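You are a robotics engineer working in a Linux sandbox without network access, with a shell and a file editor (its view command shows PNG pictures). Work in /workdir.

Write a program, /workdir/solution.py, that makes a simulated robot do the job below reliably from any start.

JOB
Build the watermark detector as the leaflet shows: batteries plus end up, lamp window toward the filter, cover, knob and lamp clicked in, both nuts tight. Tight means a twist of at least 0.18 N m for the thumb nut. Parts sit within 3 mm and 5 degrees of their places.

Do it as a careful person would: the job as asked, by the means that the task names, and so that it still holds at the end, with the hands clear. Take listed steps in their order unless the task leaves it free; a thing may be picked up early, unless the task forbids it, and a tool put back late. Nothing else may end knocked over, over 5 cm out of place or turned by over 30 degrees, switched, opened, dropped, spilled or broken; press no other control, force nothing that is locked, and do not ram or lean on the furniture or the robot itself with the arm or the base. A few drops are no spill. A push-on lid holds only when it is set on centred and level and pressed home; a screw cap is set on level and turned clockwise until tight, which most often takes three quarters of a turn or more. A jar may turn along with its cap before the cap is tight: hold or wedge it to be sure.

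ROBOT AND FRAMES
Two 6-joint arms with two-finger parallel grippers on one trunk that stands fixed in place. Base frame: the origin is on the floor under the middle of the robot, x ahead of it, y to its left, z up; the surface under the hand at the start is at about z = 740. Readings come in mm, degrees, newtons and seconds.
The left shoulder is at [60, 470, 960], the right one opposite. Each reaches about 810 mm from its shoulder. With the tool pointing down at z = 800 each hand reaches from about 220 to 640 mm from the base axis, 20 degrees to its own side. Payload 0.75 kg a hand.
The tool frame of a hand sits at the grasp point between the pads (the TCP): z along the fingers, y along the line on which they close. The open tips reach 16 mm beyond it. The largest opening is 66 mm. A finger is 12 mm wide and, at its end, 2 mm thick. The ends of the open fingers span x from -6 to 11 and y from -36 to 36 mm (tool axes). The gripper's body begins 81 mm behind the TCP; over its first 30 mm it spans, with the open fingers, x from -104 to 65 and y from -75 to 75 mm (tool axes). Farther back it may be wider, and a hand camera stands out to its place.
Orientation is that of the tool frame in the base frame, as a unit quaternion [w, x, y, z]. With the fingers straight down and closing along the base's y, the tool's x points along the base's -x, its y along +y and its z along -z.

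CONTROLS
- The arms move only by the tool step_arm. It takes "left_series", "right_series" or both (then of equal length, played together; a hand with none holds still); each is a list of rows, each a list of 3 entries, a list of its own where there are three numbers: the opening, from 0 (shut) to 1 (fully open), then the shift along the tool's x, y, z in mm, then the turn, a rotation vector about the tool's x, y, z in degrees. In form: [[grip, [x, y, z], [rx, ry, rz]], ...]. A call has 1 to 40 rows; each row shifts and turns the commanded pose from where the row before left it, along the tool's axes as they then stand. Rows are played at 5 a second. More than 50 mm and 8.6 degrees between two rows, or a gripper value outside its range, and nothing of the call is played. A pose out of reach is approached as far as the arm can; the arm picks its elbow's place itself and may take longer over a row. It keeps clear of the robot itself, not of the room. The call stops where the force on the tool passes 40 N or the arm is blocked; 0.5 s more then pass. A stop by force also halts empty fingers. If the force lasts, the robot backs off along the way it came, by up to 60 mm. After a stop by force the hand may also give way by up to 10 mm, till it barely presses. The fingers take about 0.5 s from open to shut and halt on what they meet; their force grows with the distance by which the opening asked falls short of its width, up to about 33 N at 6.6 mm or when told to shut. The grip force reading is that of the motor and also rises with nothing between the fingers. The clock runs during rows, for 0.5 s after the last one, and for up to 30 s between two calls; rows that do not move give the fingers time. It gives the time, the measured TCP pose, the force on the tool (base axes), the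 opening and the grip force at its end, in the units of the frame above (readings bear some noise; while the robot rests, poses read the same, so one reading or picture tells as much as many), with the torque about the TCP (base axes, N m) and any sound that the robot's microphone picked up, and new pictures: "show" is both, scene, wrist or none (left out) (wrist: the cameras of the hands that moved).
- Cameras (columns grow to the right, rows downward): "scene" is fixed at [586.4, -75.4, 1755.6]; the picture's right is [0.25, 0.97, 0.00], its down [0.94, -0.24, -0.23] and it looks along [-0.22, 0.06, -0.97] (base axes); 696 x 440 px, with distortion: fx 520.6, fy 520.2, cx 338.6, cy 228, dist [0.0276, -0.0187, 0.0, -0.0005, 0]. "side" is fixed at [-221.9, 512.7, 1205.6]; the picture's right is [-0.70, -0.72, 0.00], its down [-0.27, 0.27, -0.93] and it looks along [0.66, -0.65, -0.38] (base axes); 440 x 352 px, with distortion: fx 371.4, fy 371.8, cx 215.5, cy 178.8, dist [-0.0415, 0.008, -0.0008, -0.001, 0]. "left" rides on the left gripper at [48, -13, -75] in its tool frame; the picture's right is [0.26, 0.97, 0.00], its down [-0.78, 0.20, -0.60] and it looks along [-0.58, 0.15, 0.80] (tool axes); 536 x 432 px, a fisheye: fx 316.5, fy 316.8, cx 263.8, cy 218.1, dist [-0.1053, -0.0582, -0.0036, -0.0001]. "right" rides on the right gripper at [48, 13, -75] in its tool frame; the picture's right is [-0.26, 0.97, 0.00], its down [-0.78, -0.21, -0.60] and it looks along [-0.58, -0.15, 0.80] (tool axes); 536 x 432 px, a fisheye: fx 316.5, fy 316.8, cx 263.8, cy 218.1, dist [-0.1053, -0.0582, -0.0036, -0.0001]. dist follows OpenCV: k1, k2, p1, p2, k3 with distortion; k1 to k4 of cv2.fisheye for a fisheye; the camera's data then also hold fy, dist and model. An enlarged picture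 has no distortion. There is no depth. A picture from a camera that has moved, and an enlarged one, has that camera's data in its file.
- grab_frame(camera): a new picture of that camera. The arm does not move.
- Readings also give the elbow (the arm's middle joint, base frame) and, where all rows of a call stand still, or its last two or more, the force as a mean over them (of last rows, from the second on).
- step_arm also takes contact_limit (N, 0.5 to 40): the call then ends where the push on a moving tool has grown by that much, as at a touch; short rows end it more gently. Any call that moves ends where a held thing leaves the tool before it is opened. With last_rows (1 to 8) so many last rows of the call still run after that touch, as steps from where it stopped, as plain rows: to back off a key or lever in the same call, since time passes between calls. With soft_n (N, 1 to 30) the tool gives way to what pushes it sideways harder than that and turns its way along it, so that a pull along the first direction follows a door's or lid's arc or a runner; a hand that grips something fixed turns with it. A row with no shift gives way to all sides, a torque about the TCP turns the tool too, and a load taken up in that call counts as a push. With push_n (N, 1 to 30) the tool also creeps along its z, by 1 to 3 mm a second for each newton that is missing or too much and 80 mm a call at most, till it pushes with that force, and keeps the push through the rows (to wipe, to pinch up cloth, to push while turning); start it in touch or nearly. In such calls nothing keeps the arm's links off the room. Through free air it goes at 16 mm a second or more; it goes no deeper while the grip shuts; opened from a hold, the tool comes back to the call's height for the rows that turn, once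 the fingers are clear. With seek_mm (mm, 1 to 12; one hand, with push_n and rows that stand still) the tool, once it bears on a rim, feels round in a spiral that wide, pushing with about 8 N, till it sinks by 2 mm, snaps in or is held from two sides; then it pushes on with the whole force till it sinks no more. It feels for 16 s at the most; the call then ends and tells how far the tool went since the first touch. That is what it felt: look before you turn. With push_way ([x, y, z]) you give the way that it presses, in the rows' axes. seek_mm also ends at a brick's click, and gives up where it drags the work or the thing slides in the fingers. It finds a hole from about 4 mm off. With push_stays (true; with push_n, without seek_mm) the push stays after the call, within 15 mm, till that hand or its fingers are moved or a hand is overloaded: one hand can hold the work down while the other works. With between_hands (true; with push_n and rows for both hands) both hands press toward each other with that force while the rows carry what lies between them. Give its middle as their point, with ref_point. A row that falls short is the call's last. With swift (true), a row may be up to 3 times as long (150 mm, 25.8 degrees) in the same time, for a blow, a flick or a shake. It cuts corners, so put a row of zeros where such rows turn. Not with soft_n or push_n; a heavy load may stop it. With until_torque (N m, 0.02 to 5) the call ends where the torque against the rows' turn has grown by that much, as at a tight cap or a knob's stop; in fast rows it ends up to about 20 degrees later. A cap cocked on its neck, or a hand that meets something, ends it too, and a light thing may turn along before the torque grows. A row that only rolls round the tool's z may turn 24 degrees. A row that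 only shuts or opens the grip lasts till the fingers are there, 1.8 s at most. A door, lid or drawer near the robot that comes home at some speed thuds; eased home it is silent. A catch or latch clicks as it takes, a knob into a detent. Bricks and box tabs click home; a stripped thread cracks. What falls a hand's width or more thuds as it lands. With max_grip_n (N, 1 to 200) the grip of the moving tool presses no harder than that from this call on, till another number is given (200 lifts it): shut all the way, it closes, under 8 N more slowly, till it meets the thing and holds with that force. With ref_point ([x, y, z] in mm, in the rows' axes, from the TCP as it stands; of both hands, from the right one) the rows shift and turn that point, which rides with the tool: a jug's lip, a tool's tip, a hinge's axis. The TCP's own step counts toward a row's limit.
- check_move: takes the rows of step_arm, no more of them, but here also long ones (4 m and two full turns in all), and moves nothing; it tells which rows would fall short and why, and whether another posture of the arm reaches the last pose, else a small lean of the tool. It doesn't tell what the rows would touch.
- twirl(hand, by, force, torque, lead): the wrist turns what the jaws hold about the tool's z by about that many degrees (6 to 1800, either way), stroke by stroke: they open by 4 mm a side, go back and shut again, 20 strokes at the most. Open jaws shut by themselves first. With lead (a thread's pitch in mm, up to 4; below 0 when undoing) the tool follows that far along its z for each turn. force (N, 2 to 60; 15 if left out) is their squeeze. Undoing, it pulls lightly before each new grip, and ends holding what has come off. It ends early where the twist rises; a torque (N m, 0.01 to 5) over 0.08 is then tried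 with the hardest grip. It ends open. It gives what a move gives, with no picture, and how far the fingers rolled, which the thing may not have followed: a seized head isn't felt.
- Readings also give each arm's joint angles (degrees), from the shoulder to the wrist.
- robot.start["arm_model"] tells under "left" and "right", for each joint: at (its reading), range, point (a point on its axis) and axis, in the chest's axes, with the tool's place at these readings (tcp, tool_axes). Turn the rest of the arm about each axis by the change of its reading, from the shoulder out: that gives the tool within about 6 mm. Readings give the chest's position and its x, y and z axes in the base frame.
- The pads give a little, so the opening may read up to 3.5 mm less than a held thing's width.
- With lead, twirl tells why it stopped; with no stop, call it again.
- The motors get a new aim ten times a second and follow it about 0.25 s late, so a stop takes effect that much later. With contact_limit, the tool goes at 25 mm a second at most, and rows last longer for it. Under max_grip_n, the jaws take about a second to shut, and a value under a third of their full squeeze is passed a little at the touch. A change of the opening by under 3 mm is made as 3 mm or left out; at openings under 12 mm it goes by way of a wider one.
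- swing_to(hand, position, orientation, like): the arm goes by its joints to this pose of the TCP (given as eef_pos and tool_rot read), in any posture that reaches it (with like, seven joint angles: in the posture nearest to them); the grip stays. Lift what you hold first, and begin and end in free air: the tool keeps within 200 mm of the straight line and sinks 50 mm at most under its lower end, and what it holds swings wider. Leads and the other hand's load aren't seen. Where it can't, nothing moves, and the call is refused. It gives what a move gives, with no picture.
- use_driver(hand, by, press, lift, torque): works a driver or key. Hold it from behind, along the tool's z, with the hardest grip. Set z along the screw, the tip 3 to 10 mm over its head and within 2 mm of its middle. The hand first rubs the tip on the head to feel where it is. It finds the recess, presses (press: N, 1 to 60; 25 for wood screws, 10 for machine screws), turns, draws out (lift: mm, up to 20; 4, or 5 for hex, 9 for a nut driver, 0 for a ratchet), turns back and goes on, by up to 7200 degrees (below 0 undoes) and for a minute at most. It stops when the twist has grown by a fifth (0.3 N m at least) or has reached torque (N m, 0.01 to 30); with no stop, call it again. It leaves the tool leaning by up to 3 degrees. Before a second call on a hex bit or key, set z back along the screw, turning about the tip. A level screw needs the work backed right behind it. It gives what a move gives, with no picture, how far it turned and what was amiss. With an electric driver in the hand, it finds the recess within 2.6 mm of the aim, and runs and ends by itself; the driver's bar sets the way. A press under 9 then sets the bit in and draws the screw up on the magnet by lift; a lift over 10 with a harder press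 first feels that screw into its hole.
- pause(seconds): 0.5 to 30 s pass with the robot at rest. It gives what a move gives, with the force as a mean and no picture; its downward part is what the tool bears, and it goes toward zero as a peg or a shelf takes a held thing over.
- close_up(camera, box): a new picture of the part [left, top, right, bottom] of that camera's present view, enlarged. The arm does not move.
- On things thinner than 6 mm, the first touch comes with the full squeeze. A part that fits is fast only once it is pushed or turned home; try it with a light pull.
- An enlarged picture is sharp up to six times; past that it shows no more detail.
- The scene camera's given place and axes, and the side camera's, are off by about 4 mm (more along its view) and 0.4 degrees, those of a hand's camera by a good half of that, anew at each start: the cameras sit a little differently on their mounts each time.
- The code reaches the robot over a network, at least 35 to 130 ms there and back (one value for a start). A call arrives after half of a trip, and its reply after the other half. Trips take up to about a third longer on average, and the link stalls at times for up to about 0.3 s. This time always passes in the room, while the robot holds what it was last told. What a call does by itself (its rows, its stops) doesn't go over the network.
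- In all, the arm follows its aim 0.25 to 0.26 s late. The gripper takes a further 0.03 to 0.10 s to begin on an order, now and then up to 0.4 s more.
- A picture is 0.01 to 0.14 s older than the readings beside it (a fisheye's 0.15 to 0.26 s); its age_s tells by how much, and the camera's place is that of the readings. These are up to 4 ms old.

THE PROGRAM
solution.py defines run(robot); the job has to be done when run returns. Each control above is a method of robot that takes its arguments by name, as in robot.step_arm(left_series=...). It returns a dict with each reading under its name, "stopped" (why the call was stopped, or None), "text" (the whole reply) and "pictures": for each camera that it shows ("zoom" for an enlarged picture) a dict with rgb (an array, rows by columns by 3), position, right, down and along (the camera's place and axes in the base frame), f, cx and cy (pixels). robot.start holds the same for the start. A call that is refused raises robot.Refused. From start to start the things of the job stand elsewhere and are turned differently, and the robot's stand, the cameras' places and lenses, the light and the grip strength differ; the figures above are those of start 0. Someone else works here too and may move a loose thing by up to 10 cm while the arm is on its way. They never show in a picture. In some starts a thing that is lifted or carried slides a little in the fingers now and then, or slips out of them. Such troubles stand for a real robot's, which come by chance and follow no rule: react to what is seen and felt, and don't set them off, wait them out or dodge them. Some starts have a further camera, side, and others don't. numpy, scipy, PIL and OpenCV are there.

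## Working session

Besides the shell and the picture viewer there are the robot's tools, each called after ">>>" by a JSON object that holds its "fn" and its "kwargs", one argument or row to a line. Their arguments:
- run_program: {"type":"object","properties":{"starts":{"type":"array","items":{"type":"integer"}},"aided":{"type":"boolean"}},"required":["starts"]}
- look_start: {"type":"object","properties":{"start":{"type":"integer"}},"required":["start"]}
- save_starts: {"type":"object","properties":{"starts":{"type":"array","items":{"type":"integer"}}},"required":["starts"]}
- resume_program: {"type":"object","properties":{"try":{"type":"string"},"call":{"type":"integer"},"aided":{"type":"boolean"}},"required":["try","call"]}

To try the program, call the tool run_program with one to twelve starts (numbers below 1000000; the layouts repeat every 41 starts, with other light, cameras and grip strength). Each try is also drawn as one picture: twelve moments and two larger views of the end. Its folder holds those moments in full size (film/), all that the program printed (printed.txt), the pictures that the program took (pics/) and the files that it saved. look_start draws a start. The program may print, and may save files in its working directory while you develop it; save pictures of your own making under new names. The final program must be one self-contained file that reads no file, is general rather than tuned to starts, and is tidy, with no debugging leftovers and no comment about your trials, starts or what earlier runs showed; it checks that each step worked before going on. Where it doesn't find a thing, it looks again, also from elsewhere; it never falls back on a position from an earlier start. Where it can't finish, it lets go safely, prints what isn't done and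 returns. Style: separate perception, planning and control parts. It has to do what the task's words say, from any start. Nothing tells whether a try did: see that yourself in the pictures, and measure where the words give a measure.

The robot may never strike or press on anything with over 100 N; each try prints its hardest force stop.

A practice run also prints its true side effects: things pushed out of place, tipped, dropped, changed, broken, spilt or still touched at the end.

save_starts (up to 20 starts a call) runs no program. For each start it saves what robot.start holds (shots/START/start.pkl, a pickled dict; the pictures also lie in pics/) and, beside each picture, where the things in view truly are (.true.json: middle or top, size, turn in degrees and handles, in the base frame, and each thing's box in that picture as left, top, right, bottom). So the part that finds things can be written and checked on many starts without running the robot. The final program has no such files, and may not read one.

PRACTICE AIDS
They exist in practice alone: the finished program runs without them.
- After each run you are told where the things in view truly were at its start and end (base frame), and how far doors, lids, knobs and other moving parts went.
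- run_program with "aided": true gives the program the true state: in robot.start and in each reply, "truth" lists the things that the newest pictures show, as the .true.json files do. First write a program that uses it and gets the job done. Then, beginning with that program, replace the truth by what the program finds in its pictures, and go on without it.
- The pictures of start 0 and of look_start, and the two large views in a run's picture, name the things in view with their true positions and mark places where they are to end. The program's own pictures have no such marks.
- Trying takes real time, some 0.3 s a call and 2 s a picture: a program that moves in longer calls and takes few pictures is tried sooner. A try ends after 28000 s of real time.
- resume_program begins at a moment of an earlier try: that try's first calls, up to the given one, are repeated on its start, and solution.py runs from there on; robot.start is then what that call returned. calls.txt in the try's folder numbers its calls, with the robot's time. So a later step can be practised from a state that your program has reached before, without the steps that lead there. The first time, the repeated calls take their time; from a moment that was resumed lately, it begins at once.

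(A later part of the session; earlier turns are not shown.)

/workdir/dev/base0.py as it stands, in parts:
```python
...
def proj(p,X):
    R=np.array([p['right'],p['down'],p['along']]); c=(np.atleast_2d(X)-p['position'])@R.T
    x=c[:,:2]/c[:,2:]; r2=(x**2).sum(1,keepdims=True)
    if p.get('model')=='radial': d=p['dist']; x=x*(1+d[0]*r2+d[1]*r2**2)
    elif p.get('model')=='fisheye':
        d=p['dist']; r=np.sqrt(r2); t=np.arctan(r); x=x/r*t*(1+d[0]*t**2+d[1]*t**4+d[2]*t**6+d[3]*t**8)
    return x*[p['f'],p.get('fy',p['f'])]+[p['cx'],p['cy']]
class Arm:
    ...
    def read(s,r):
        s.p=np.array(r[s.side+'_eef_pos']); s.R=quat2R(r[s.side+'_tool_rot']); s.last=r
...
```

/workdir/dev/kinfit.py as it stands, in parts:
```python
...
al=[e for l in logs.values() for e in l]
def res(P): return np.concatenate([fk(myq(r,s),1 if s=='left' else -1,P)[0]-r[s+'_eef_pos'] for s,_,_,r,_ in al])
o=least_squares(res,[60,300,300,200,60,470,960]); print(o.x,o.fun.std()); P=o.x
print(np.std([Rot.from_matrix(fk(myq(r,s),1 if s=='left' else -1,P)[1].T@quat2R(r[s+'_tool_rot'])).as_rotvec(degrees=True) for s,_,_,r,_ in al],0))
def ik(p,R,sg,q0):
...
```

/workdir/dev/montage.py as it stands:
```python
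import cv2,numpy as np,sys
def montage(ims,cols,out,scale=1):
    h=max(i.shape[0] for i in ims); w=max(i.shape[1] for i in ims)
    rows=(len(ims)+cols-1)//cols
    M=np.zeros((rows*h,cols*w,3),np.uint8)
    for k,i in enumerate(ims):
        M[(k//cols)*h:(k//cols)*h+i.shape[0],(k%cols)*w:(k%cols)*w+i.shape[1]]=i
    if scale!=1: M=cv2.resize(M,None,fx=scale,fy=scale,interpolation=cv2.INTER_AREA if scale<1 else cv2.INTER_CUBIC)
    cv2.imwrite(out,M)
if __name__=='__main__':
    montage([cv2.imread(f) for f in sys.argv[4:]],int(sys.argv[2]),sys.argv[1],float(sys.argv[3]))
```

View /workdir/view/m.png

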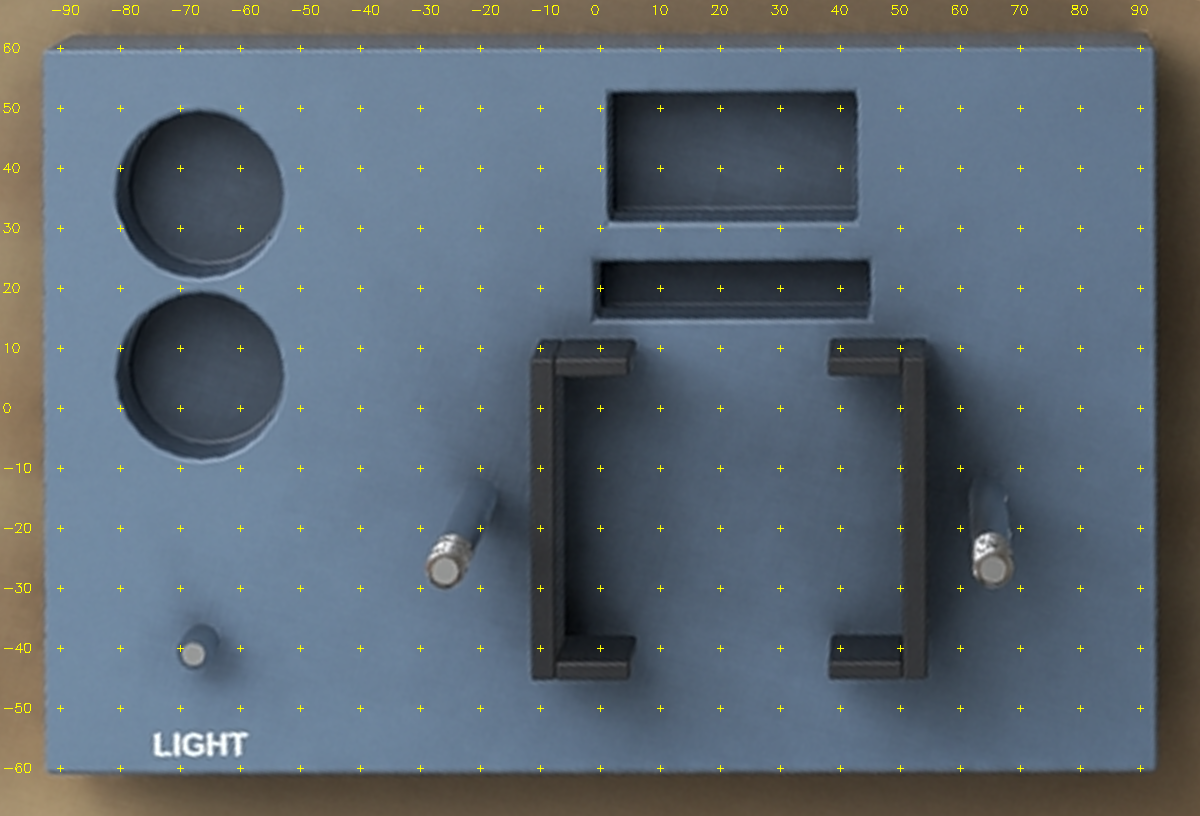

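```bash
cd /workdir; mkdir -p src; cat > src/a_geometry.py <<'E'
"""Builds the watermark detector with two soft arms, guided by edge models of its parts.

Lengths are in mm and angles in degrees. A pose is a 4 x 4 matrix, and a thing's own frame
has its origin in the middle of its foot, with z up.
"""
import itertools
from dataclasses import dataclass, field

import cv2
import numpy as np

# ======================================================================================
# Geometry
# ======================================================================================


def unit(v):
    v = np.asarray(v, float)
    return v / np.maximum(np.linalg.norm(v, axis=-1, keepdims=True), 1e-9)


def wrap(angle, period=360.0):
    return (angle + period / 2) % period - period / 2


def shift(x=0.0, y=0.0, z=0.0):
    pose = np.eye(4)
    pose[:3, 3] = x, y, z
    return pose


def turn(x=0.0, y=0.0, z=0.0):
    """The pose that turns by a rotation vector."""
    pose = np.eye(4)
    pose[:3, :3] = cv2.Rodrigues(np.radians([float(x), float(y), float(z)]))[0]
    return pose


def pose_of(six):
    """A pose from a shift and a rotation vector."""
    pose = turn(*six[3:])
    pose[:3, 3] = six[:3]
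    return pose


def six_of(pose):
    """The shift and the rotation vector of a pose."""
    return np.r_[pose[:3, 3], np.degrees(cv2.Rodrigues(pose[:3, :3].copy())[0].ravel())]


def inverse(pose):
    back = np.eye(4)
    back[:3, :3] = pose[:3, :3].T
    back[:3, 3] = -pose[:3, :3].T @ pose[:3, 3]
    return back


def apply(pose, points):
    return np.asarray(points, float) @ pose[:3, :3].T + pose[:3, 3]


def yaw_of(pose):
    return np.degrees(np.arctan2(pose[1, 0], pose[0, 0]))


def lean_of(pose):
    """The angle between a pose's z axis and the vertical line."""
    return np.degrees(np.arccos(min(1.0, abs(pose[2, 2]))))


def upright(x, y, yaw, z):
    return pose_of([x, y, z, 0.0, 0.0, yaw])


def ring(radius, count):
    angles = np.arange(count) * 2 * np.pi / count
    return radius * np.c_[np.cos(angles), np.sin(angles)]


E
cat > dev/fit0.py <<'E'
exec(open('/workdir/src/a_geometry.py').read())
from scipy.spatial import ConvexHull
import pickle
np.set_printoptions(suppress=True,linewidth=200,precision=2)
class Shape:
    def __init__(s,step=3.0):
        s.step=step; s.P=[];s.T=[];s.rods=[];s.solids=[]
    def line(s,a,b,n=None):
        a=np.array(a,float);b=np.array(b,float); n=n or max(2,int(np.linalg.norm(b-a)/s.step+.37))
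        s.P.append(a+np.outer((np.arange(n)+1)/(n+1),b-a)); s.T.append(np.tile(unit(b-a),(n,1)))
    def rect(s,x,y,z,w,d):
        c=[(x-w/2,y-d/2,z),(x+w/2,y-d/2,z),(x+w/2,y+d/2,z),(x-w/2,y+d/2,z)]
        for i in range(4): s.line(c[i-1],c[i])
    def circle(s,x,y,z,r,n):
        u=ring(1,n); s.P.append(np.c_[u*r+[x,y],np.full(n,z)]); s.T.append(np.c_[-u[:,1],u[:,0],np.zeros(n)])
    def solid(s,xy,z0,z1):
        xy=np.array(xy,float); e=np.roll(xy,-1,0)-xy; n=unit(np.c_[e[:,1],-e[:,0]]); 
        n*=np.sign(((xy-xy.mean(0))*n).sum(1))[:,None]
        s.solids.append(np.r_[np.c_[n,np.zeros(len(n)),-(n*xy).sum(1)],[[0,0,1,-z1],[0,0,-1,z0]]])
    def prism(s,xy,z0,z1,foot=True):
        for i in range(len(xy)):
            s.line((*xy[i-1],z1),(*xy[i],z1)); s.line((*xy[i],z0),(*xy[i],z1))
            if foot: s.line((*xy[i-1],z0),(*xy[i],z0))
    def edges(s,eye):
        P=list(s.P);T=list(s.T)
        for x,y,r,z0,z1,n in s.rods:
            d=eye[:2]-[x,y]; L=np.hypot(*d); a=np.arctan2(d[1],d[0]); b=np.arccos(min(1,r/L))
            for t in(a+b,a-b):
                P.append(np.c_[np.full(n,x+r*np.cos(t)),np.full(n,y+r*np.sin(t)),np.linspace(z0,z1,n)]);T.append(np.tile([0,0,1.],(n,1)))
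        return np.concatenate(P),np.concatenate(T)
def rc(x0,x1,y0,y1): return [(x0,y0),(x1,y0),(x1,y1),(x0,y1)]
def hidden(P,eye,planes,grow):
    a=P@planes[:,:3].T+planes[:,3]-grow; b=eye@planes[:,:3].T+planes[:,3]-grow
    t=a/np.where(abs(a-b)<1e-9,1e-9,a-b)
    lo=np.where((a>0),np.where(b>0,2,t),0).max(1); hi=np.where((a<=0)&(b>0),t,1).min(1)
    return lo<hi
G0=dict(H=30,wx=-66.5,wy1=5.3,wy2=35.7,wr=13.8,kx=-66.5,ky=-39,kr=3,px=22,py=-15,pw=27.8,pd=22.8,th=3.8,wh=24,arm=16,s1=-20.5,s2=64.5,sy=-15,sr=3,fx=22,fy=20,fw=45.6,fd=9.6,lx=22,ly=42,lw=41.6,ld=21.6,D=120)
def case_shape(g):
    s=Shape(); H=g['H']; o=rc(-92,92,-g['D']/2,g['D']/2); s.step=5; s.prism(o,0,H); s.solid(o,0,H); s.step=3
    for y in(g['wy1'],g['wy2']): s.circle(g['wx'],y,H,g['wr'],28)
    s.rect(g['fx'],g['fy'],H,g['fw'],g['fd']); s.rect(g['lx'],g['ly'],H,g['lw'],g['ld'])
    for sg in(1,-1):
        w,d,t,a=g['pw'],g['pd'],g['th'],g['arm']
        f=lambda L:[(g['px']+sg*x,g['py']+y) for x,y in L]
        s.prism(f([(a,d),(w,d),(w,-d),(a,-d),(a,-d-t),(w+t,-d-t),(w+t,d+t),(a,d+t)]),H,H+g['wh'])
        for b in(rc(w,w+t,-d-t,d+t),rc(a,w+t,d,d+t),rc(a,w+t,-d-t,-d)): s.solid(f(b),H-1,H+g['wh'])
    for x in(g['s1'],g['s2']): s.rods.append((x,g['sy'],g['sr'],45,98,14)); s.solid(ring(3,12)+[x,g['sy']],H,104)
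    s.rods.append((g['kx'],g['ky'],g['kr'],32,39,4))
    return s
class View:
    def __init__(s,p):
        s.p=p; s.pose=np.eye(4); u,_,v=np.linalg.svd(np.array([p['right'],p['down'],p['along']]).T); s.pose[:3,:3]=u@v; s.pose[:3,3]=p['position']
        s.im=cv2.GaussianBlur(p['rgb'].astype(np.float32),(0,0),0.7); s.f=np.array([p['f'],p.get('fy',p['f'])]); s.c=np.array([p['cx'],p['cy']]); s.d=np.array(p.get('dist',[0]*4))
        s.ok=cv2.erode((p['rgb'].max(2)>3).astype(np.uint8),np.ones((9,9),np.uint8),borderValue=0)>0
    def pix(s,c):
        x=c[:,:2]/np.maximum(c[:,2:],1); r2=(x**2).sum(1,keepdims=True)+1e-12; d=s.d
        if s.p.get('model')=='fisheye':
            r=np.sqrt(r2); t=np.arctan(r); x=x/r*np.where(t<1.1,t*(1+d[0]*t**2+d[1]*t**4+d[2]*t**6+d[3]*t**8),3)
        else: x=x*(1+d[0]*r2+d[1]*r2**2)
        return x*s.f+s.c
    def inside(s,uv):
        h,w=s.ok.shape; i=np.round(uv).astype(int); return s.ok[np.clip(i[:,1],0,h-1),np.clip(i[:,0],0,w-1)]
    def normals(s,c,t):
        uv=s.pix(c); d=unit(s.pix(c+0.2*t)-uv); return uv,np.c_[-d[:,1],d[:,0]]
    def cands(s,uv,n,R):
        k=np.arange(-R-1.5,R+1.6,0.5); t=np.c_[n[:,1],-n[:,0]]
        pr=0
        for o in(-1.5,0,1.5): pr=pr+cv2.remap(s.im,(uv[:,None]+o*t[:,None]+k[None,:,None]*n[:,None]).astype(np.float32),None,cv2.INTER_CUBIC,borderMode=cv2.BORDER_REPLICATE)/3
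        g=np.linalg.norm(pr[:,2:]-pr[:,:-2],axis=2); a,b,c=g[:,:-2],g[:,1:-1],g[:,2:]
        pk=(b>a)&(b>=c); off=k[2:-2]+0.25*(a-c)/np.minimum(a-2*b+c,-1e-6)*pk
        return off,np.where(pk,b,0)
    def omaps(s,blur):
        im=np.sqrt(s.im+10); gx=cv2.Sobel(im,-1,1,0)/8; gy=cv2.Sobel(im,-1,0,1)/8; out=[]
        for a in np.arange(8)*np.pi/8:
            g=np.linalg.norm(gx*np.cos(a)+gy*np.sin(a),axis=2); h=np.linalg.norm(-gx*np.sin(a)+gy*np.cos(a),axis=2)
            m=np.clip((g-1.5*h-0.05)/0.3,0,1).astype(np.float32)*s.ok
            out.append(cv2.GaussianBlur(cv2.dilate(m,np.ones((3,3))),(0,0),blur))
        return np.array(out)
def fingers(gap):
    out=[]
    for sg in(1,-1):
        v=[(x,sg*(gap/2+y),z) for x,y,z in[(-7,0,17),(7,0,17),(-7,3,17),(7,3,17),(-32,0,-70),(28,0,-70),(28,45,-70),(-32,45,-70),(22,36,-40),(-22,36,-40)]]
        out.append(ConvexHull(v).equations)
    return out
def visible(view,sh,T,blockers):
    eye=inverse(T)[:3,3]; P,Tn=sh.edges(eye); ok=np.ones(len(P),bool)
    for pl in sh.solids: ok&=~hidden(P,eye,pl,-0.15)
    c=apply(T,P)
    for Tb,pl in blockers: B=inverse(Tb); ok&=~hidden(apply(B,c),B[:3,3],pl,1)
    ok&=view.inside(view.pix(c))
    return ok,c,Tn@T[:3,:3].T
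def coarse(view,sh,T,bl,R=40,rolls=np.arange(-8,8.1,1.5)):
    M=view.omaps(2.0); ok,c,t=visible(view,sh,T,bl); c=c[ok];t=t[ok]; best=(-1,)
    ax=unit(c.mean(0)); e1=unit(np.cross([0,1,0],ax)); e2=np.cross(ax,e1)
    g=np.array(list(itertools.product(np.arange(-R,R+1,3),repeat=2)))/view.f[0]*57.3
    for ro in rolls:
      for sc in(-.05,0,.05):
        A=turn(*(ax*ro))@shift(*(c.mean(0)*sc)); cc=apply(A,c); uv,n=view.normals(cc,t@A[:3,:3].T); b=np.round(np.arctan2(n[:,1],n[:,0])/np.pi*8).astype(int)%8
        J=[view.pix(apply(turn(*(e*.1)),cc))*10-uv*10 for e in(e1,e2)]
        q=np.round(uv+g[:,0,None,None]*J[0]+g[:,1,None,None]*J[1]).astype(int)
        S=M[b,np.clip(q[...,1],0,M.shape[1]-1),np.clip(q[...,0],0,M.shape[2]-1)].mean(1); i=S.argmax()
        if S[i]>best[0]: best=(S[i],turn(*(e1*g[i,0]+e2*g[i,1]))@A@T)
    return best[1]
def match(view,sh,T,bl,sig):
    ok,c,t=visible(view,sh,T,bl); idx=np.nonzero(ok)[0]; uv,n=view.normals(c[ok],t[ok]); off,st=view.cands(uv,n,int(2.5*sig+1))
    sc=np.clip((st-2.5)/8,0,1)*np.exp(-.5*(off/sig/1.5)**2)*st**.3; j=sc.argmax(1); r=np.arange(len(j))
    return idx,uv+n*off[r,j][:,None],n,np.clip((st[r,j]-2.5)/8,0,1)
def refine(view,sh,T,bl,sigs=(4,3,2,1.5,1,.7,.7)):
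    for sig in sigs:
        idx,tg,n,w0=match(view,sh,T,bl,sig); P=sh.edges(inverse(T)[:3,3])[0][idx]
        for it in range(3):
            f=lambda T:((view.pix(apply(T,P))-tg)*n).sum(1)
            r=f(T); J=np.array([(f(T@pose_of(e*.01))-r)*100 for e in np.eye(6)]).T; w=w0/(1+(r/sig)**2)**2
            T=T@pose_of(np.linalg.solve(J.T@(J*w[:,None])+np.eye(6)*.1,-J.T@(w*r)))
    inl=(abs(r)<1)&(w0>.2)
    return T,inl.mean(),r[inl].std(),inl.sum()
def draw(view,sh,T,bl,z=2):
    im=cv2.resize(view.p['rgb'][...,::-1],None,fx=z,fy=z,interpolation=cv2.INTER_CUBIC); ok,c,t=visible(view,sh,T,bl)
    for u in view.pix(c[ok]): cv2.circle(im,tuple(np.round(((u+.5)*z-.5)*16).astype(int).tolist()),16,(0,0,255),-1,cv2.LINE_AA,4)
    return im
def toolpose(r,s):
    from scipy.spatial.transform import Rotation as Rot
    q=r[s+'_tool_rot']; T=np.eye(4); T[:3,:3]=Rot.from_quat([*q[1:],q[0]]).as_matrix(); T[:3,3]=r[s+'_eef_pos']; return T
E
cat > dev/err1.py <<'E'
exec(open('dev/fit0.py').read())
from montage import montage
sh=case_shape(G0); out=[];ims=[]
for n in(0,4,11):
    for s,cp,cR,r,k in pickle.load(open(f'runs/006_start{n}/log.pkl','rb')):
        if 'show' not in k: continue
        c=[x for x in r['truth'] if 'case' in x['name']][0]; W=upright(*c['centre'][:2],c['yaw'],740)
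        v=View(r['pictures'][s]); tool=toolpose(r,s); M=inverse(tool)@v.pose; bl=[(inverse(M),f) for f in fingers(66)]
        T=coarse(v,sh,inverse(v.pose)@W,bl); T,fr,sd,ni=refine(v,sh,T,bl)
        tt=W@inverse(T)@inverse(M); E=six_of(inverse(tool)@tt)
        if n!=4: print(n,s[0],'%.2f %.2f %3d'%(fr,sd,ni),'tool',E.round(1),'base',(tool[:3,:3]@E[:3]).round(1),(tool[:3,:3]@E[3:]).round(1),[int(a) for a in r[s+'_joint angles']])
        out.append((n,s,r,T,W,M,fr)); ims.append(draw(v,sh,T,bl))
pickle.dump(out,open('dev/err1.pkl','wb')); montage(ims[0:40:7],3,'view/m.png',.55)
for s in('left','right'): print(np.mean([six_of(o[5]) for o in out if o[1]==s],0),np.std([six_of(o[5]) for o in out if o[1]==s],0))
E
time python3 dev/err1.py
```

```text
0 r 0.86 0.43 440 tool [-7.2  9.5 -1.6  2.9 -2.6  2.2] base [-11.4   3.1   2.2] [ 3.3 -1.6 -2.4] [47, 43, 0, 51, 3, 84, -64]
0 r 0.82 0.40 457 tool [ 1.1 13.  -0.9 -0.9 -3.7  2. ] base [-11.4   6.3   1.1] [ 3.5 -1.5 -2.1] [47, 44, 0, 45, 0, 95, -8]
0 r 0.79 0.34 380 tool [-5.  10.8 -2.   0.6 -3.5  2.5] base [-10.6   5.1   2.5] [ 3.4 -0.6 -2.6] [53, 31, 0, 73, 2, 74, -36]
0 r 0.83 0.34 264 tool [ 5.8 10.9 -2.9 -3.1 -1.2  2.8] base [-7.4 10.   2.5] [ 3.3 -0.8 -2.7] [49, 21, 0, 88, -1, 71, 41]
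0 r 0.92 0.43 471 tool [-5.4  5.4 -1.8  2.9 -1.8  2.6] base [-6.7  1.4  3.8] [ 2.3 -0.7 -3.6] [44, 18, 0, 91, 24, 64, -81]
0 r 0.88 0.37 516 tool [ 9.8 10.1 -6.4 -3.2  0.3  2.8] base [-11.8   9.8   1.9] [ 4.1  0.3 -1.3] [61, 23, 0, 87, -23, 60, 70]
0 r 0.82 0.38 425 tool [-4.2  8.8 -3.   1.2 -3.2  2.7] base [-8.5  3.8  4. ] [ 3.1 -0.8 -3. ] [45, 14, 0, 95, 9, 62, -46]
0 r 0.89 0.40 498 tool [ 2.2 14.  -0.  -2.3 -2.9  2.4] base [-11.2   8.7   0.1] [ 3.6 -0.6 -2.5] [57, 19, 0, 86, 0, 77, 13]
0 r 0.86 0.37 529 tool [ 6.9 12.5 -6.2 -3.1 -1.2  2.9] base [-11.6   9.8   3.4] [ 4.  -0.2 -1.7] [56, 28, 0, 74, -14, 64, 45]
0 r 0.87 0.36 532 tool [ 9.1 10.8 -5.8 -3.3 -0.4  2.7] base [-10.4  10.9   2.4] [ 4.  -0.5 -1.5] [55, 23, 0, 81, -17, 66, 61]
0 r 0.82 0.38 452 tool [-5.  11.6 -1.9  0.9 -3.6  2.3] base [-11.7   4.7   2. ] [ 3.6 -0.8 -2.3] [52, 38, 0, 59, 0, 82, -38]
0 r 0.95 0.39 556 tool [-5.   7.9 -3.7  2.2 -2.6  2.2] base [-8.4  2.9  4.6] [ 2.8 -1.4 -2.6] [37, 38, 0, 54, 7, 85, -64]
0 r 0.81 0.37 476 tool [-3.1  6.5 -5.4  1.3 -3.   2.9] base [-6.   2.3  6.2] [ 2.8 -0.8 -3.3] [38, 9, 0, 103, 16, 55, -49]
0 r 0.85 0.38 516 tool [-2.8  6.4 -4.3  2.3 -2.5  2.7] base [-6.3  0.7  5.1] [ 2.5 -1.  -3.4] [36, 12, 0, 98, 22, 57, -65]
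0 l 0.82 0.41 459 tool [-2.2 -4.7  1.2 -1.8 -1.5 -1.9] base [-2.2 -4.7 -1.3] [ 0.  -2.4  1.8] [58, 45, 0, 46, 0, 89, 8]
0 l 0.87 0.36 259 tool [-5.5 -0.   1.  -1.7  0.9 -1.6] base [-2.4 -4.9 -1.1] [ 0.2 -2.   1.5] [47, 27, 0, 82, 0, 72, -67]
0 l 0.91 0.38 519 tool [ 3.3 -4.9 -4.   0.5 -1.7 -1.5] base [-3.5 -5.8  2.3] [-0.7 -1.9  1.2] [67, 27, 0, 78, -24, 72, 86]
0 l 0.89 0.39 535 tool [ 3.7 -1.  -0.4 -0.6 -2.3 -1.9] base [-3.5 -1.6  0.7] [ 1.1 -2.1  1.8] [44, 36, 0, 54, 3, 92, 54]
0 l 0.88 0.41 504 tool [-1.4 -3.8  0.2 -0.9 -1.7 -1.3] base [-1.2 -3.8 -0.3] [-0.4 -1.9  1.3] [60, 27, 0, 82, -1, 69, 22]
0 l 0.98 0.34 274 tool [-0.4 -5.1 -0.7 -0.1 -1.6 -1.2] base [-1.4 -5.   0.6] [-0.6 -1.5  1.1] [61, 20, 0, 94, -11, 57, 48]
0 l 1.00 0.22 147 tool [ 0.9 -5.4  2.7 -1.7 -2.2 -1.7] base [-3.3 -4.4 -2.7] [ 0.7 -2.8  1.6] [50, 20, 0, 90, 0, 72, 23]
0 l 0.82 0.41 271 tool [-5.2 -1.6  1.  -1.8  0.  -1.1] base [-1.8 -5.2 -0.5] [ 0.  -1.6  1.2] [52, 17, 0, 98, 5, 61, -41]
11 r 0.85 0.42 441 tool [-2.3  2.9  2.8  0.5 -0.4  0.9] base [-3.8  0.8 -2.6] [ 0.5 -0.2 -1. ] [54, 43, 0, 51, 4, 84, -64]
11 r 0.87 0.45 501 tool [ 0.4  3.2  3.  -0.1 -0.8  0.9] base [-3.1  0.9 -2.9] [ 0.7 -0.4 -0.9] [54, 44, 0, 45, 0, 94, -8]
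11 r 0.81 0.32 330 tool [-1.2  2.2  2.3 -0.3 -0.9  0.9] base [-2.3  1.  -2.2] [ 0.8  0.4 -0.9] [59, 30, 0, 73, 2, 74, -36]
11 r 0.69 0.31 120 tool [ -8.7   1.5 -22.8   0.1   5.8   1.6] base [ 7.4  4.1 22.9] [-1.5  5.5 -1.8] [55, 21, 0, 88, -1, 70, 41]
11 r 0.90 0.38 506 tool [-2.3  2.4  2.4  0.2 -0.5  0.9] base [-3.7  1.3 -1.2] [ 0.3  0.4 -0.9] [51, 18, 0, 91, 24, 64, -81]
11 r 0.86 0.41 461 tool [ 1.3 -0.3  2.3 -0.9 -0.   1.2] base [-0.2 -0.4 -2.7] [ 1.3  0.2 -0.7] [68, 23, 0, 87, -23, 59, 70]
11 r 0.80 0.39 329 tool [-0.8  3.   2.6  0.  -0.8  1. ] base [-3.1  1.1 -2.3] [ 0.7  0.2 -1. ] [52, 14, 0, 96, 9, 62, -46]
11 r 0.83 0.39 491 tool [ 0.6  2.1  3.6 -0.8 -0.6  0.9] base [-2.1  0.7 -3.6] [ 1.   0.2 -0.9] [63, 19, 0, 86, 0, 77, 13]
11 r 0.86 0.41 500 tool [ 1.6  0.8  1.9 -0.7 -0.4  1.1] base [-1.1  0.4 -2.3] [ 1.1 -0.  -0.8] [63, 28, 0, 74, -14, 64, 45]
11 r 0.87 0.40 504 tool [ 1.8 -0.2  2.8 -1.  -0.5  1.1] base [-0.8 -0.4 -3.2] [ 1.3 -0.3 -0.7] [62, 23, 0, 81, -17, 66, 61]
11 r 0.83 0.38 432 tool [-1.6  3.2  3.1  0.  -0.8  1. ] base [-3.4  1.2 -3.1] [ 0.7  0.1 -1. ] [59, 38, 0, 59, 0, 82, -38]
11 r 0.92 0.39 550 tool [-2.2  2.9  1.5  0.4 -0.4  0.8] base [-3.6  1.4 -1.1] [ 0.5 -0.2 -0.9] [44, 38, 0, 53, 8, 86, -64]
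11 r 0.79 0.36 455 tool [-1.   1.8  1.3  0.  -0.7  1. ] base [-1.7  1.5 -0.9] [ 0.6  0.3 -1. ] [44, 9, 0, 103, 16, 55, -49]
11 r 0.82 0.37 476 tool [-1.2  1.5  1.4  0.1 -0.6  0.9] base [-1.7  1.5 -0.8] [ 0.5  0.4 -0.9] [43, 13, 0, 97, 22, 57, -65]
11 l 0.82 0.42 499 tool [ 1.6 -0.5 -0.1 -3.4  0.1 -0. ] base [-1.4  0.9  0.2] [ 2.3 -2.6 -0.1] [58, 45, 0, 47, 0, 88, 8]
11 l 0.85 0.41 374 tool [ 2.5 -2.8 -1.  -0.2  3.1  0.6] base [-1.5  3.4  1.1] [ 2.7 -1.5 -0.7] [47, 27, 0, 82, 0, 72, -67]
11 l 0.94 0.45 527 tool [-1.1 -3.1 -2.7 -1.3 -3.5  0.7] base [ 0.6 -3.1  2.9] [ 2.2 -3.1 -0.2] [66, 27, 0, 78, -24, 71, 85]
11 l 0.89 0.38 442 tool [-0.4 -0.  -0.9 -2.7 -2.2 -0.2] base [0.4 0.  0.8] [ 3.1 -1.7 -0. ] [44, 36, 0, 54, 3, 92, 54]
11 l 0.83 0.44 426 tool [-0.6 -0.1 -0.2 -3.4 -0.1  0.9] base [ 0.4 -0.4  0.2] [ 2.6 -2.1 -0.9] [59, 27, 0, 82, 0, 69, 22]
11 l 0.87 0.35 367 tool [-2.5 -0.6 -0.7 -2.5 -1.1  1.4] base [ 2.  -1.4  1.2] [ 2.3 -1.8 -0.9] [60, 21, 0, 94, -11, 57, 47]
11 l 0.93 0.24 200 tool [ 0.1  0.1  1.2 -3.5 -0.7  0.6] base [-0.1  0.1 -1.2] [ 2.8 -2.1 -0.8] [49, 19, 0, 90, 0, 72, 23]
11 l 0.83 0.41 371 tool [ 2.8 -2.   0.4 -1.3  2.5  1.2] base [-1.9  2.8 -0.6] [ 2.5 -1.4 -1.2] [51, 17, 0, 98, 5, 60, -42]
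[ 47.89 -12.73 -74.57 -31.18 -23.99  72.43] [0.38 0.43 0.18 0.08 0.07 0.09]
[ 47.38  12.46 -74.67 -25.69 -33.39 100.78] [0.87 0.78 0.28 0.07 0.1  0.06]
real	1m6.451s
user	0m57.504s
sys	0m1.616s
```

View /workdir/view/m.png

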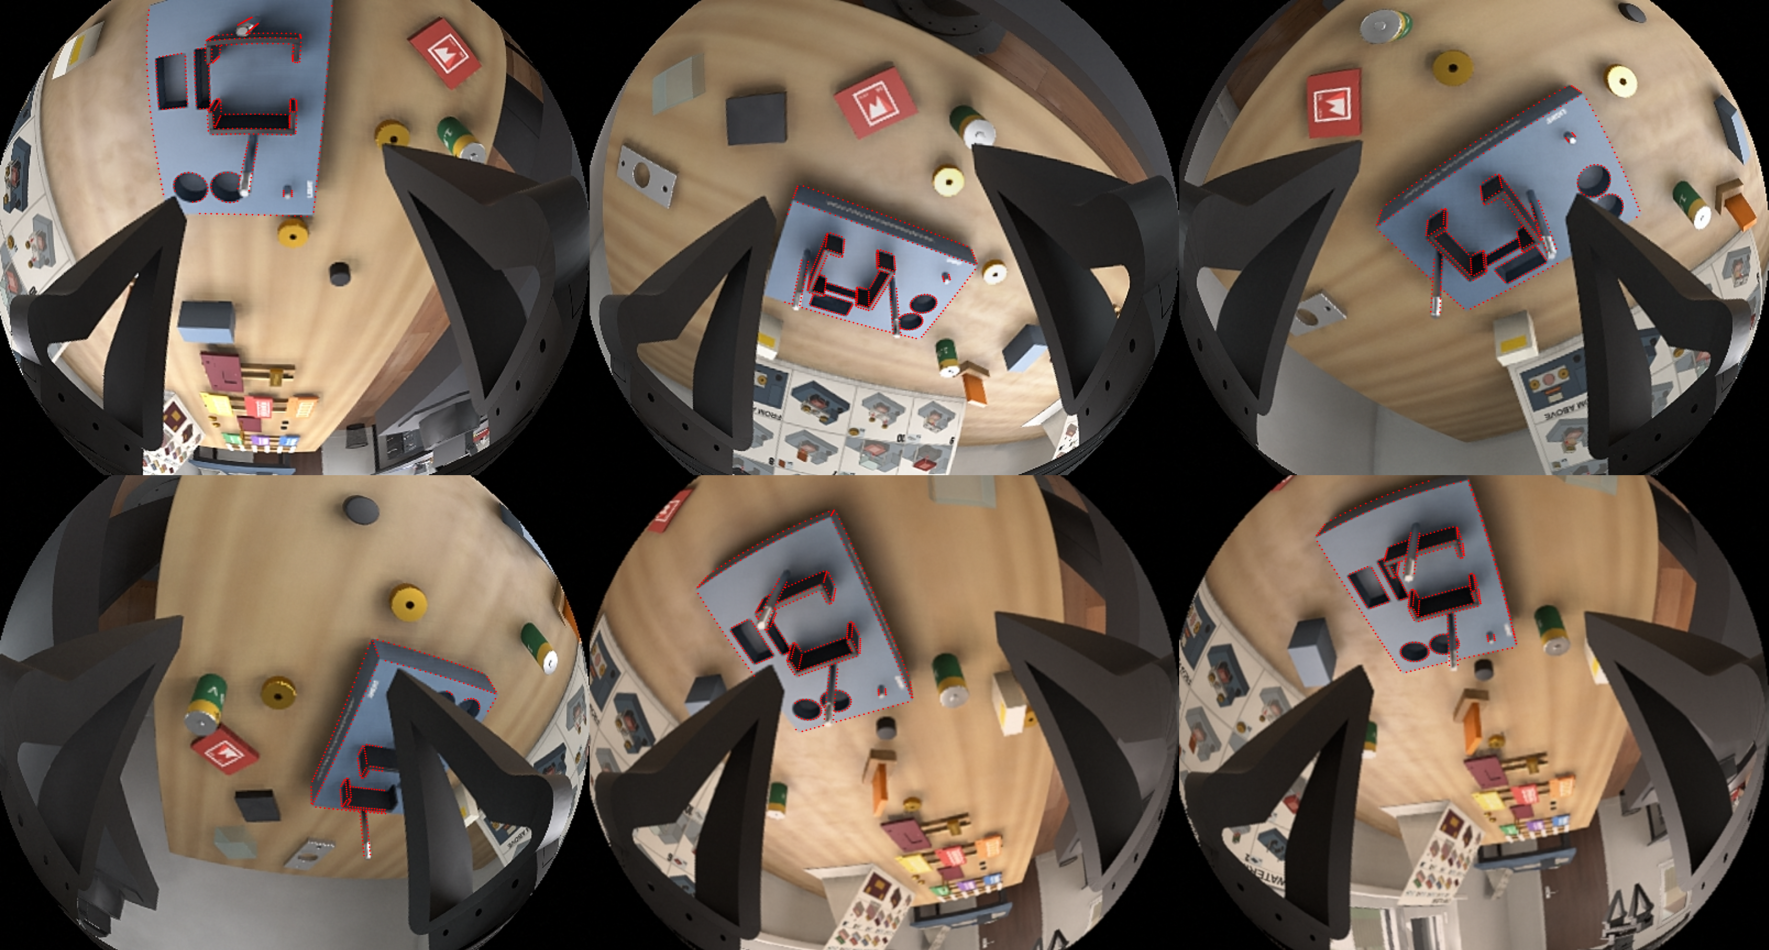

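```bash
cd /workdir; cat > dev/ba1.py <<'E'
exec(open('dev/fit0.py').read())
out=[list(o) for o in pickle.load(open('dev/err1.pkl','rb')) if o[6]>.72]
V=[View(o[2]['pictures'][o[1]]) for o in out]
G=dict(G0); keys=list(G); cams=sorted({(o[0],o[1]) for o in out}); nk=len(keys); N=nk+4*len(cams)
I=np.zeros((len(cams),4))
def seti(v,i): p=v.p; v.f=np.array([p['f'],p['fy']])+i[0]; v.c=np.array([p['cx'],p['cy']])+i[1:3]; v.d=p['dist']+[i[3]*.01,0,0,0]
for it in range(4):
    sh=case_shape(G); shs=[case_shape({**G,k:G[k]+.01}) for k in keys]
    H=np.eye(N)*.01; g=np.zeros(N); st=[]
    for o,v in zip(out,V):
        ci=cams.index((o[0],o[1])); seti(v,I[ci]); bl=[(inverse(o[5]),f) for f in fingers(66)]
        T,fr,sd,ni=refine(v,sh,o[3],bl,(1,.7)); o[3]=T; st.append((fr,sd))
        idx,tg,n,w0=match(v,sh,T,bl,.7); eye=inverse(T)[:3,3]
        f=lambda T,s=sh:((v.pix(apply(T,s.edges(eye)[0][idx]))-tg)*n).sum(1)
        r=f(T); w=w0/(1+(r/.7)**2)**2
        A=np.array([(f(T@pose_of(e*.01))-r)*100 for e in np.eye(6)]).T; B=np.zeros((len(r),N))
        for j,s in enumerate(shs):
            if len(s.edges(eye)[0])==len(sh.edges(eye)[0]): B[:,j]=(f(T,s)-r)*100
        for j in range(4): seti(v,I[ci]+np.eye(4)[j]*.01); B[:,nk+4*ci+j]=(f(T)-r)*100
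        B-=A@np.linalg.solve(A.T@(A*w[:,None]),A.T@(B*w[:,None])); H+=B.T@(B*w[:,None]); g+=B.T@(w*r)
    d=-np.linalg.solve(H,g)*1.3; G={k:G[k]+d[j] for j,k in enumerate(keys)}; I+=d[nk:].reshape(-1,4)
    print(np.mean(st,0))
print({k:round(float(v),2) for k,v in G.items()}); print(I)
pickle.dump(out,open('dev/err2.pkl','wb'))
E
time python3 dev/ba1.py
```

```text
[0.87 0.38]
[0.92 0.34]
[0.93 0.32]
[0.93 0.31]
{'H': 29.66, 'wx': -66.11, 'wy1': 5.98, 'wy2': 36.18, 'wr': 13.73, 'kx': -66.01, 'ky': -38.32, 'kr': 3.08, 'px': 22.17, 'py': -14.04, 'pw': 28.39, 'pd': 22.89, 'th': 3.32, 'wh': 23.98, 'arm': 16.42, 's1': -19.93, 's2': 64.35, 'sy': -14.11, 'sr': 2.86, 'fx': 22.11, 'fy': 20.05, 'fw': 45.75, 'fd': 9.77, 'lx': 22.17, 'ly': 42.06, 'lw': 41.3, 'ld': 21.78, 'D': 119.89}
[[-1.09  0.32 -0.89  0.04]
 [-0.2   0.24 -0.37 -0.08]
 [ 1.32 -1.84 -2.05 -0.82]
 [ 0.42  0.76  0.08 -0.06]
 [ 0.57  0.66  0.17 -0.04]
 [-1.78  0.45  0.17  0.23]]
real	0m22.405s
user	0m36.781s
sys	0m0.481s
```

```bash
cd /workdir; cat > src/b_kinematics.py <<'E'
# ======================================================================================
# The robot's build
# ======================================================================================

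SIDES = ("left", "right")
SHOULDER = {"left": np.array([60.0, 470.0, 960.0]), "right": np.array([60.0, -470.0, 960.0])}
UPPER_ARM, ELBOW_OFFSET, FOREARM, HAND = 300.0, 59.55, 300.0, 199.9
JOINT_LOW = np.array([-175.0, -104.0, 14.0, -175.0, 12.0, -175.0])
JOINT_HIGH = np.array([175.0, 70.0, 178.0, 175.0, 126.0, 175.0])
FULL_GAP = 66.0
TIP = 16.0


def joint_frames(side, q):
    """The frames of the six joints and of the tool."""
    waist = shift(*SHOULDER[side]) @ turn(z=q[0])
    shoulder = waist @ turn(y=q[1])
    elbow = shoulder @ pose_of([ELBOW_OFFSET, 0, UPPER_ARM, 0, q[2], 0])
    forearm = elbow @ pose_of([0, 0, FOREARM, 0, 0, q[3]])
    wrist = forearm @ turn(y=q[4])
    roll = wrist @ turn(z=q[5])
    return waist, shoulder, elbow, forearm, wrist, roll, roll @ shift(z=HAND)


def tool_pose(side, q):
    return joint_frames(side, q)[-1]


def jacobian(side, q):
    """The tool's shift (mm) and turn (degrees) in base axes for a degree of each joint."""
    frames = joint_frames(side, q)
    axes = np.array([frame[:3, k] for frame, k in zip(frames, (2, 1, 1, 2, 1, 2))])
    levers = frames[-1][:3, 3] - np.array([frame[:3, 3] for frame in frames[:6]])
    return np.r_[np.radians(np.cross(axes, levers)).T, axes.T]


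def joint_angles(side, pose):
    """The joint angles for a tool pose; the elbow is straight where it is too far."""
    wrist = pose[:3, 3] - HAND * pose[:3, 2] - SHOULDER[side]
    upper = np.hypot(UPPER_ARM, ELBOW_OFFSET)
    bend = np.arccos(np.clip((wrist @ wrist - upper**2 - FOREARM**2) / (2 * upper * FOREARM), -1, 1))
    slope = np.arctan2(np.hypot(*wrist[:2]), wrist[2])
    slope -= np.arctan2(FOREARM * np.sin(bend), upper + FOREARM * np.cos(bend))
    offset = np.arctan2(ELBOW_OFFSET, UPPER_ARM)
    arm = np.degrees([np.arctan2(wrist[1], wrist[0]), slope - offset, bend + offset])
    rest = (turn(z=arm[0]) @ turn(y=arm[1] + arm[2])).T @ pose
    return np.r_[arm, np.degrees([np.arctan2(rest[1, 2], rest[0, 2]),
                                  np.arccos(np.clip(rest[2, 2], -1, 1)),
                                  np.arctan2(rest[2, 1], -rest[2, 0])])]


def joint_margin(side, pose):
    """How far the tightest joint is from its limit; below zero the pose is out of reach."""
    q = joint_angles(side, pose)
    return min((q - JOINT_LOW).min(), (JOINT_HIGH - q).min())


E
cat > dev/err3.py <<'E'
exec(open('dev/fit0.py').read());exec(open('src/b_kinematics.py').read())
from scipy.optimize import least_squares
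out=pickle.load(open('dev/err2.pkl','rb'))
for n,s in sorted({(o[0],o[1]) for o in out}):
    O=[o for o in out if o[0]==n and o[1]==s]; M=pose_of(np.mean([six_of(o[5]) for o in O],0))
    Q=[joint_angles(s,View(o[2]['pictures'][s]).pose@inverse(M)) for o in O]
    def res(x,raw=False):
        R=[]
        for o,q in zip(O,Q):
            J=jacobian(s,q)
            P=tool_pose(s,q+x[:6]+np.r_[0,x[15:19],0]*-J[2]/10)@pose_of(x[6:12]); Tt=o[4]@upright(*x[12:15],0)@inverse(o[3])@inverse(M)
            e=six_of(inverse(P)@Tt); B=turn(z=-q[0])[:3,:3]@P[:3,:3]; R.append(np.r_[B@e[:3],B@e[3:]])
        R=np.array(R)
        return R if raw else np.r_[(R/[.5,.5,.5,.15,.15,.15]).ravel(),x/np.r_[[2]*6,2,2,2,.2,.2,.2,.3,.3,.3,[1]*4]]
    o=least_squares(res,np.zeros(19),loss='soft_l1'); print(n,s,'off',o.x[:6],'mount',o.x[6:12],'sag',o.x[15:],'rms',res(o.x,1).std(0))
    if n==0 and s=='right': print(np.c_[res(o.x,1),np.sign(np.diff(np.r_[[Q[0]],Q],axis=0))])
E
python3 dev/err3.py
```

```text
0 left off [-0.9   0.15 -0.02  1.38 -0.6  -2.38] mount [-0.53  1.08  0.71 -0.19 -0.31 -0.02] sag [ 0.02 -0.21  0.69 -0.61] rms [0.28 0.43 0.86 0.07 0.24 0.04]
0 right off [ 0.22 -0.9   1.11  1.69 -3.05  2.06] mount [ 1.94  3.9  -0.16 -0.16 -0.22  0.01] sag [ 0.37 -0.85  0.62  0.36] rms [0.63 0.54 0.48 0.08 0.11 0.07]
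[[-0.85 -0.16  0.02  0.04 -0.05  0.01  0.    0.    0.    0.    0.    0.  ]
 [-0.99 -0.44 -0.53  0.03 -0.03 -0.14  1.    1.   -1.   -1.    1.    1.  ]
 [ 0.12  0.9  -0.47 -0.17 -0.18  0.    1.   -1.    1.    1.   -1.   -1.  ]
 [ 0.5  -0.17 -0.69 -0.05  0.03 -0.12 -1.   -1.    1.   -1.   -1.    1.  ]
 [ 0.25  0.2   0.4   0.06 -0.04  0.03 -1.   -1.    1.    1.   -1.   -1.  ]
 [-0.5   0.17  0.14 -0.01 -0.    0.05  1.    1.   -1.   -1.   -1.    1.  ]
 [ 0.18  0.53 -0.08 -0.12 -0.02  0.04 -1.   -1.    1.    1.    1.   -1.  ]
 [ 1.28  0.25 -0.88  0.16 -0.01  0.02  1.    1.   -1.   -1.    1.    1.  ]
 [-0.79 -0.08  0.15  0.07 -0.03 -0.08 -1.    1.   -1.   -1.   -1.    1.  ]
 [-0.22  0.12  0.16 -0.01 -0.12  0.05 -1.   -1.    1.   -1.    1.    1.  ]
 [-0.55  0.79 -0.03 -0.06 -0.14 -0.05 -1.    1.   -1.    1.    1.   -1.  ]
 [-0.05 -1.3   0.02  0.06  0.25  0.02 -1.    1.   -1.    1.    1.   -1.  ]
 [ 0.71 -0.48  1.13  0.01  0.22  0.07  1.   -1.    1.    1.   -1.    1.  ]
 [-0.46 -0.28  0.25 -0.11 -0.01  0.08 -1.    1.   -1.    1.    1.   -1.  ]]
4 left off [-1.1   0.69 -0.94  2.73  0.14  1.02] mount [ 0.22 -0.24 -1.15  0.18 -0.11  0.01] sag [ 0.34 -0.19  0.01  0.21] rms [0.82 2.32 1.97 0.61 0.7  0.49]
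4 right off [ 1.12  0.03  0.18 -2.02 -0.49 -0.52] mount [-2.13 -2.37  4.58  0.06 -0.36 -0.01] sag [ 0.04 -0.4   0.69  0.26] rms [0.32 0.37 0.38 0.12 0.14 0.08]
11 left off [-0.65  1.67 -1.06  2.74  1.44 -0.79] mount [-0.05 -2.89 -3.99 -0.31 -0.24 -0.01] sag [-0.79  0.09 -0.4   0.09] rms [0.56 0.32 0.37 0.09 0.08 0.04]
11 right off [-0.05 -0.65  0.77  0.51 -0.42  0.95] mount [-1.16  0.14  5.74 -0.32 -0.45  0.01] sag [ 0.26 -0.62  0.84  0.31] rms [0.54 0.48 0.44 0.12 0.14 0.1 ]
```

```bash
cd /workdir; cat > dev/arm1.py <<'E'
import pickle,sys,time
np.set_printoptions(suppress=True,linewidth=200,precision=2)
from scipy.spatial.transform import Rotation as Rot
class Arm:
    def __init__(s,robot,side):
        s.r=robot; s.side=side; s.read(robot.start); s.cmd=s.T.copy(); s.g=1.0
    def read(s,r):
        q=r[s.side+'_tool_rot']; T=np.eye(4); T[:3,:3]=Rot.from_quat([*q[1:],q[0]]).as_matrix(); T[:3,3]=r[s.side+'_eef_pos']; s.T=T; s.q=joint_angles(s.side,T); s.last=r
        s.F=np.r_[r[s.side+'_ft_force'],r[s.side+'_ft_torque']]
        J=jacobian(s.side,s.q); s.tau=J[:3].T@s.F[:3]*57.3/1000+J[3:].T@s.F[3:]
    def play(s,poses,**kw):
        for i in range(0,len(poses),40):
            rows=[]
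            for P in poses[i:i+40]:
                d=six_of(inverse(s.cmd)@P); rows.append([s.g,d[:3].tolist(),d[3:].tolist()]); s.cmd=P
            r=s.r.step_arm(**{s.side+'_series':rows},**kw); s.read(r)
            if r['stopped']: print('STOP',r['stopped'])
        return r
    def line(s,T,step=40):
        d=six_of(inverse(s.cmd)@T); n=int(max(1,np.ceil(np.linalg.norm(d[:3])/step),np.ceil(np.linalg.norm(d[3:])/8)))
        return [s.cmd@pose_of(d*(i+1)/n) for i in range(n)]
    def dither(s,T,amps,rep=1,D=np.array([.2,1.1,-.65,.3,.45,.3])):
        q=joint_angles(s.side,T)
        return [tool_pose(s.side,q+D*a*(-1)**i) for i,a in enumerate(amps) for _ in range(rep)]+[T]
def tool(p,head,tilt=0): return shift(*p)@turn(z=head)@turn(y=180-tilt)
E
cat src/a_geometry.py src/b_kinematics.py dev/arm1.py - > solution.py <<'E'
def run(robot):
    sys.stdout=open('out.txt','w',1)
    L=Arm(robot,'left');R=Arm(robot,'right'); log=[]
    L.play(L.line(tool([250,400,1050],-20)))
    T=tool([360,-60,930],50)
    R.play(R.line(T))
    for name,amps,rep in(('none',[],1),('fast',np.linspace(1.6,.2,10),1),('fastbig',np.linspace(2.6,.4,12),1),('slow',np.linspace(1.5,.3,8),2)):
        for d in([0,0,30],[10,10,-30],[-30,-10,0],[20,-20,10]):
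            R.play(R.line(shift(*d)@T)); r=R.play(R.line(T)+R.dither(T,amps,rep))
            print(name,(R.T[:3,3]-T[:3,3]),joint_angles('right',T)-R.q,R.tau)
    for a in (1,1.5,2):
      for k in (3,4):
        R.play(R.dither(T,[a]*k)); print('amp',a,k,(R.T[:3,3]-T[:3,3]),joint_angles('right',T)-R.q,R.tau)
    for i in range(3):
        R.read(robot.pause(seconds=2)); print('pause',(R.T[:3,3]-T[:3,3]),R.tau)
    for A,p in((R,[560,-220,860]),(L,[280,290,860])):
        A.play(A.line(tool([*p[:2],930],0)));A.play(A.line(tool(p,0)))
        for g in(1,.66,.33,0):
            A.g=g; r=A.play([A.cmd]*4,show='wrist'); log.append((A.side,r,r['pictures'][A.side]))
            z=robot.close_up(camera=A.side,box=[140,90,400,240]); log.append((A.side,r,z['pictures']['zoom']))
        T=tool([*p[:2],775],0)
        A.play(A.line(T,20)+A.dither(T,np.linspace(1.6,.2,10)))
        for i in range(16):
            r=A.play([shift(z=-6)@A.cmd]*3); print(A.side,'press',A.cmd[2,3].round(),A.T[:3,3],joint_angles(A.side,A.cmd)-A.q,A.F,A.tau)
            if A.F[2]>28 or r['stopped']: break
        A.play(A.line(tool([*p[:2],930],0)))
    pickle.dump(log,open('log.pkl','wb'))
E
```

```text
(no output)
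```

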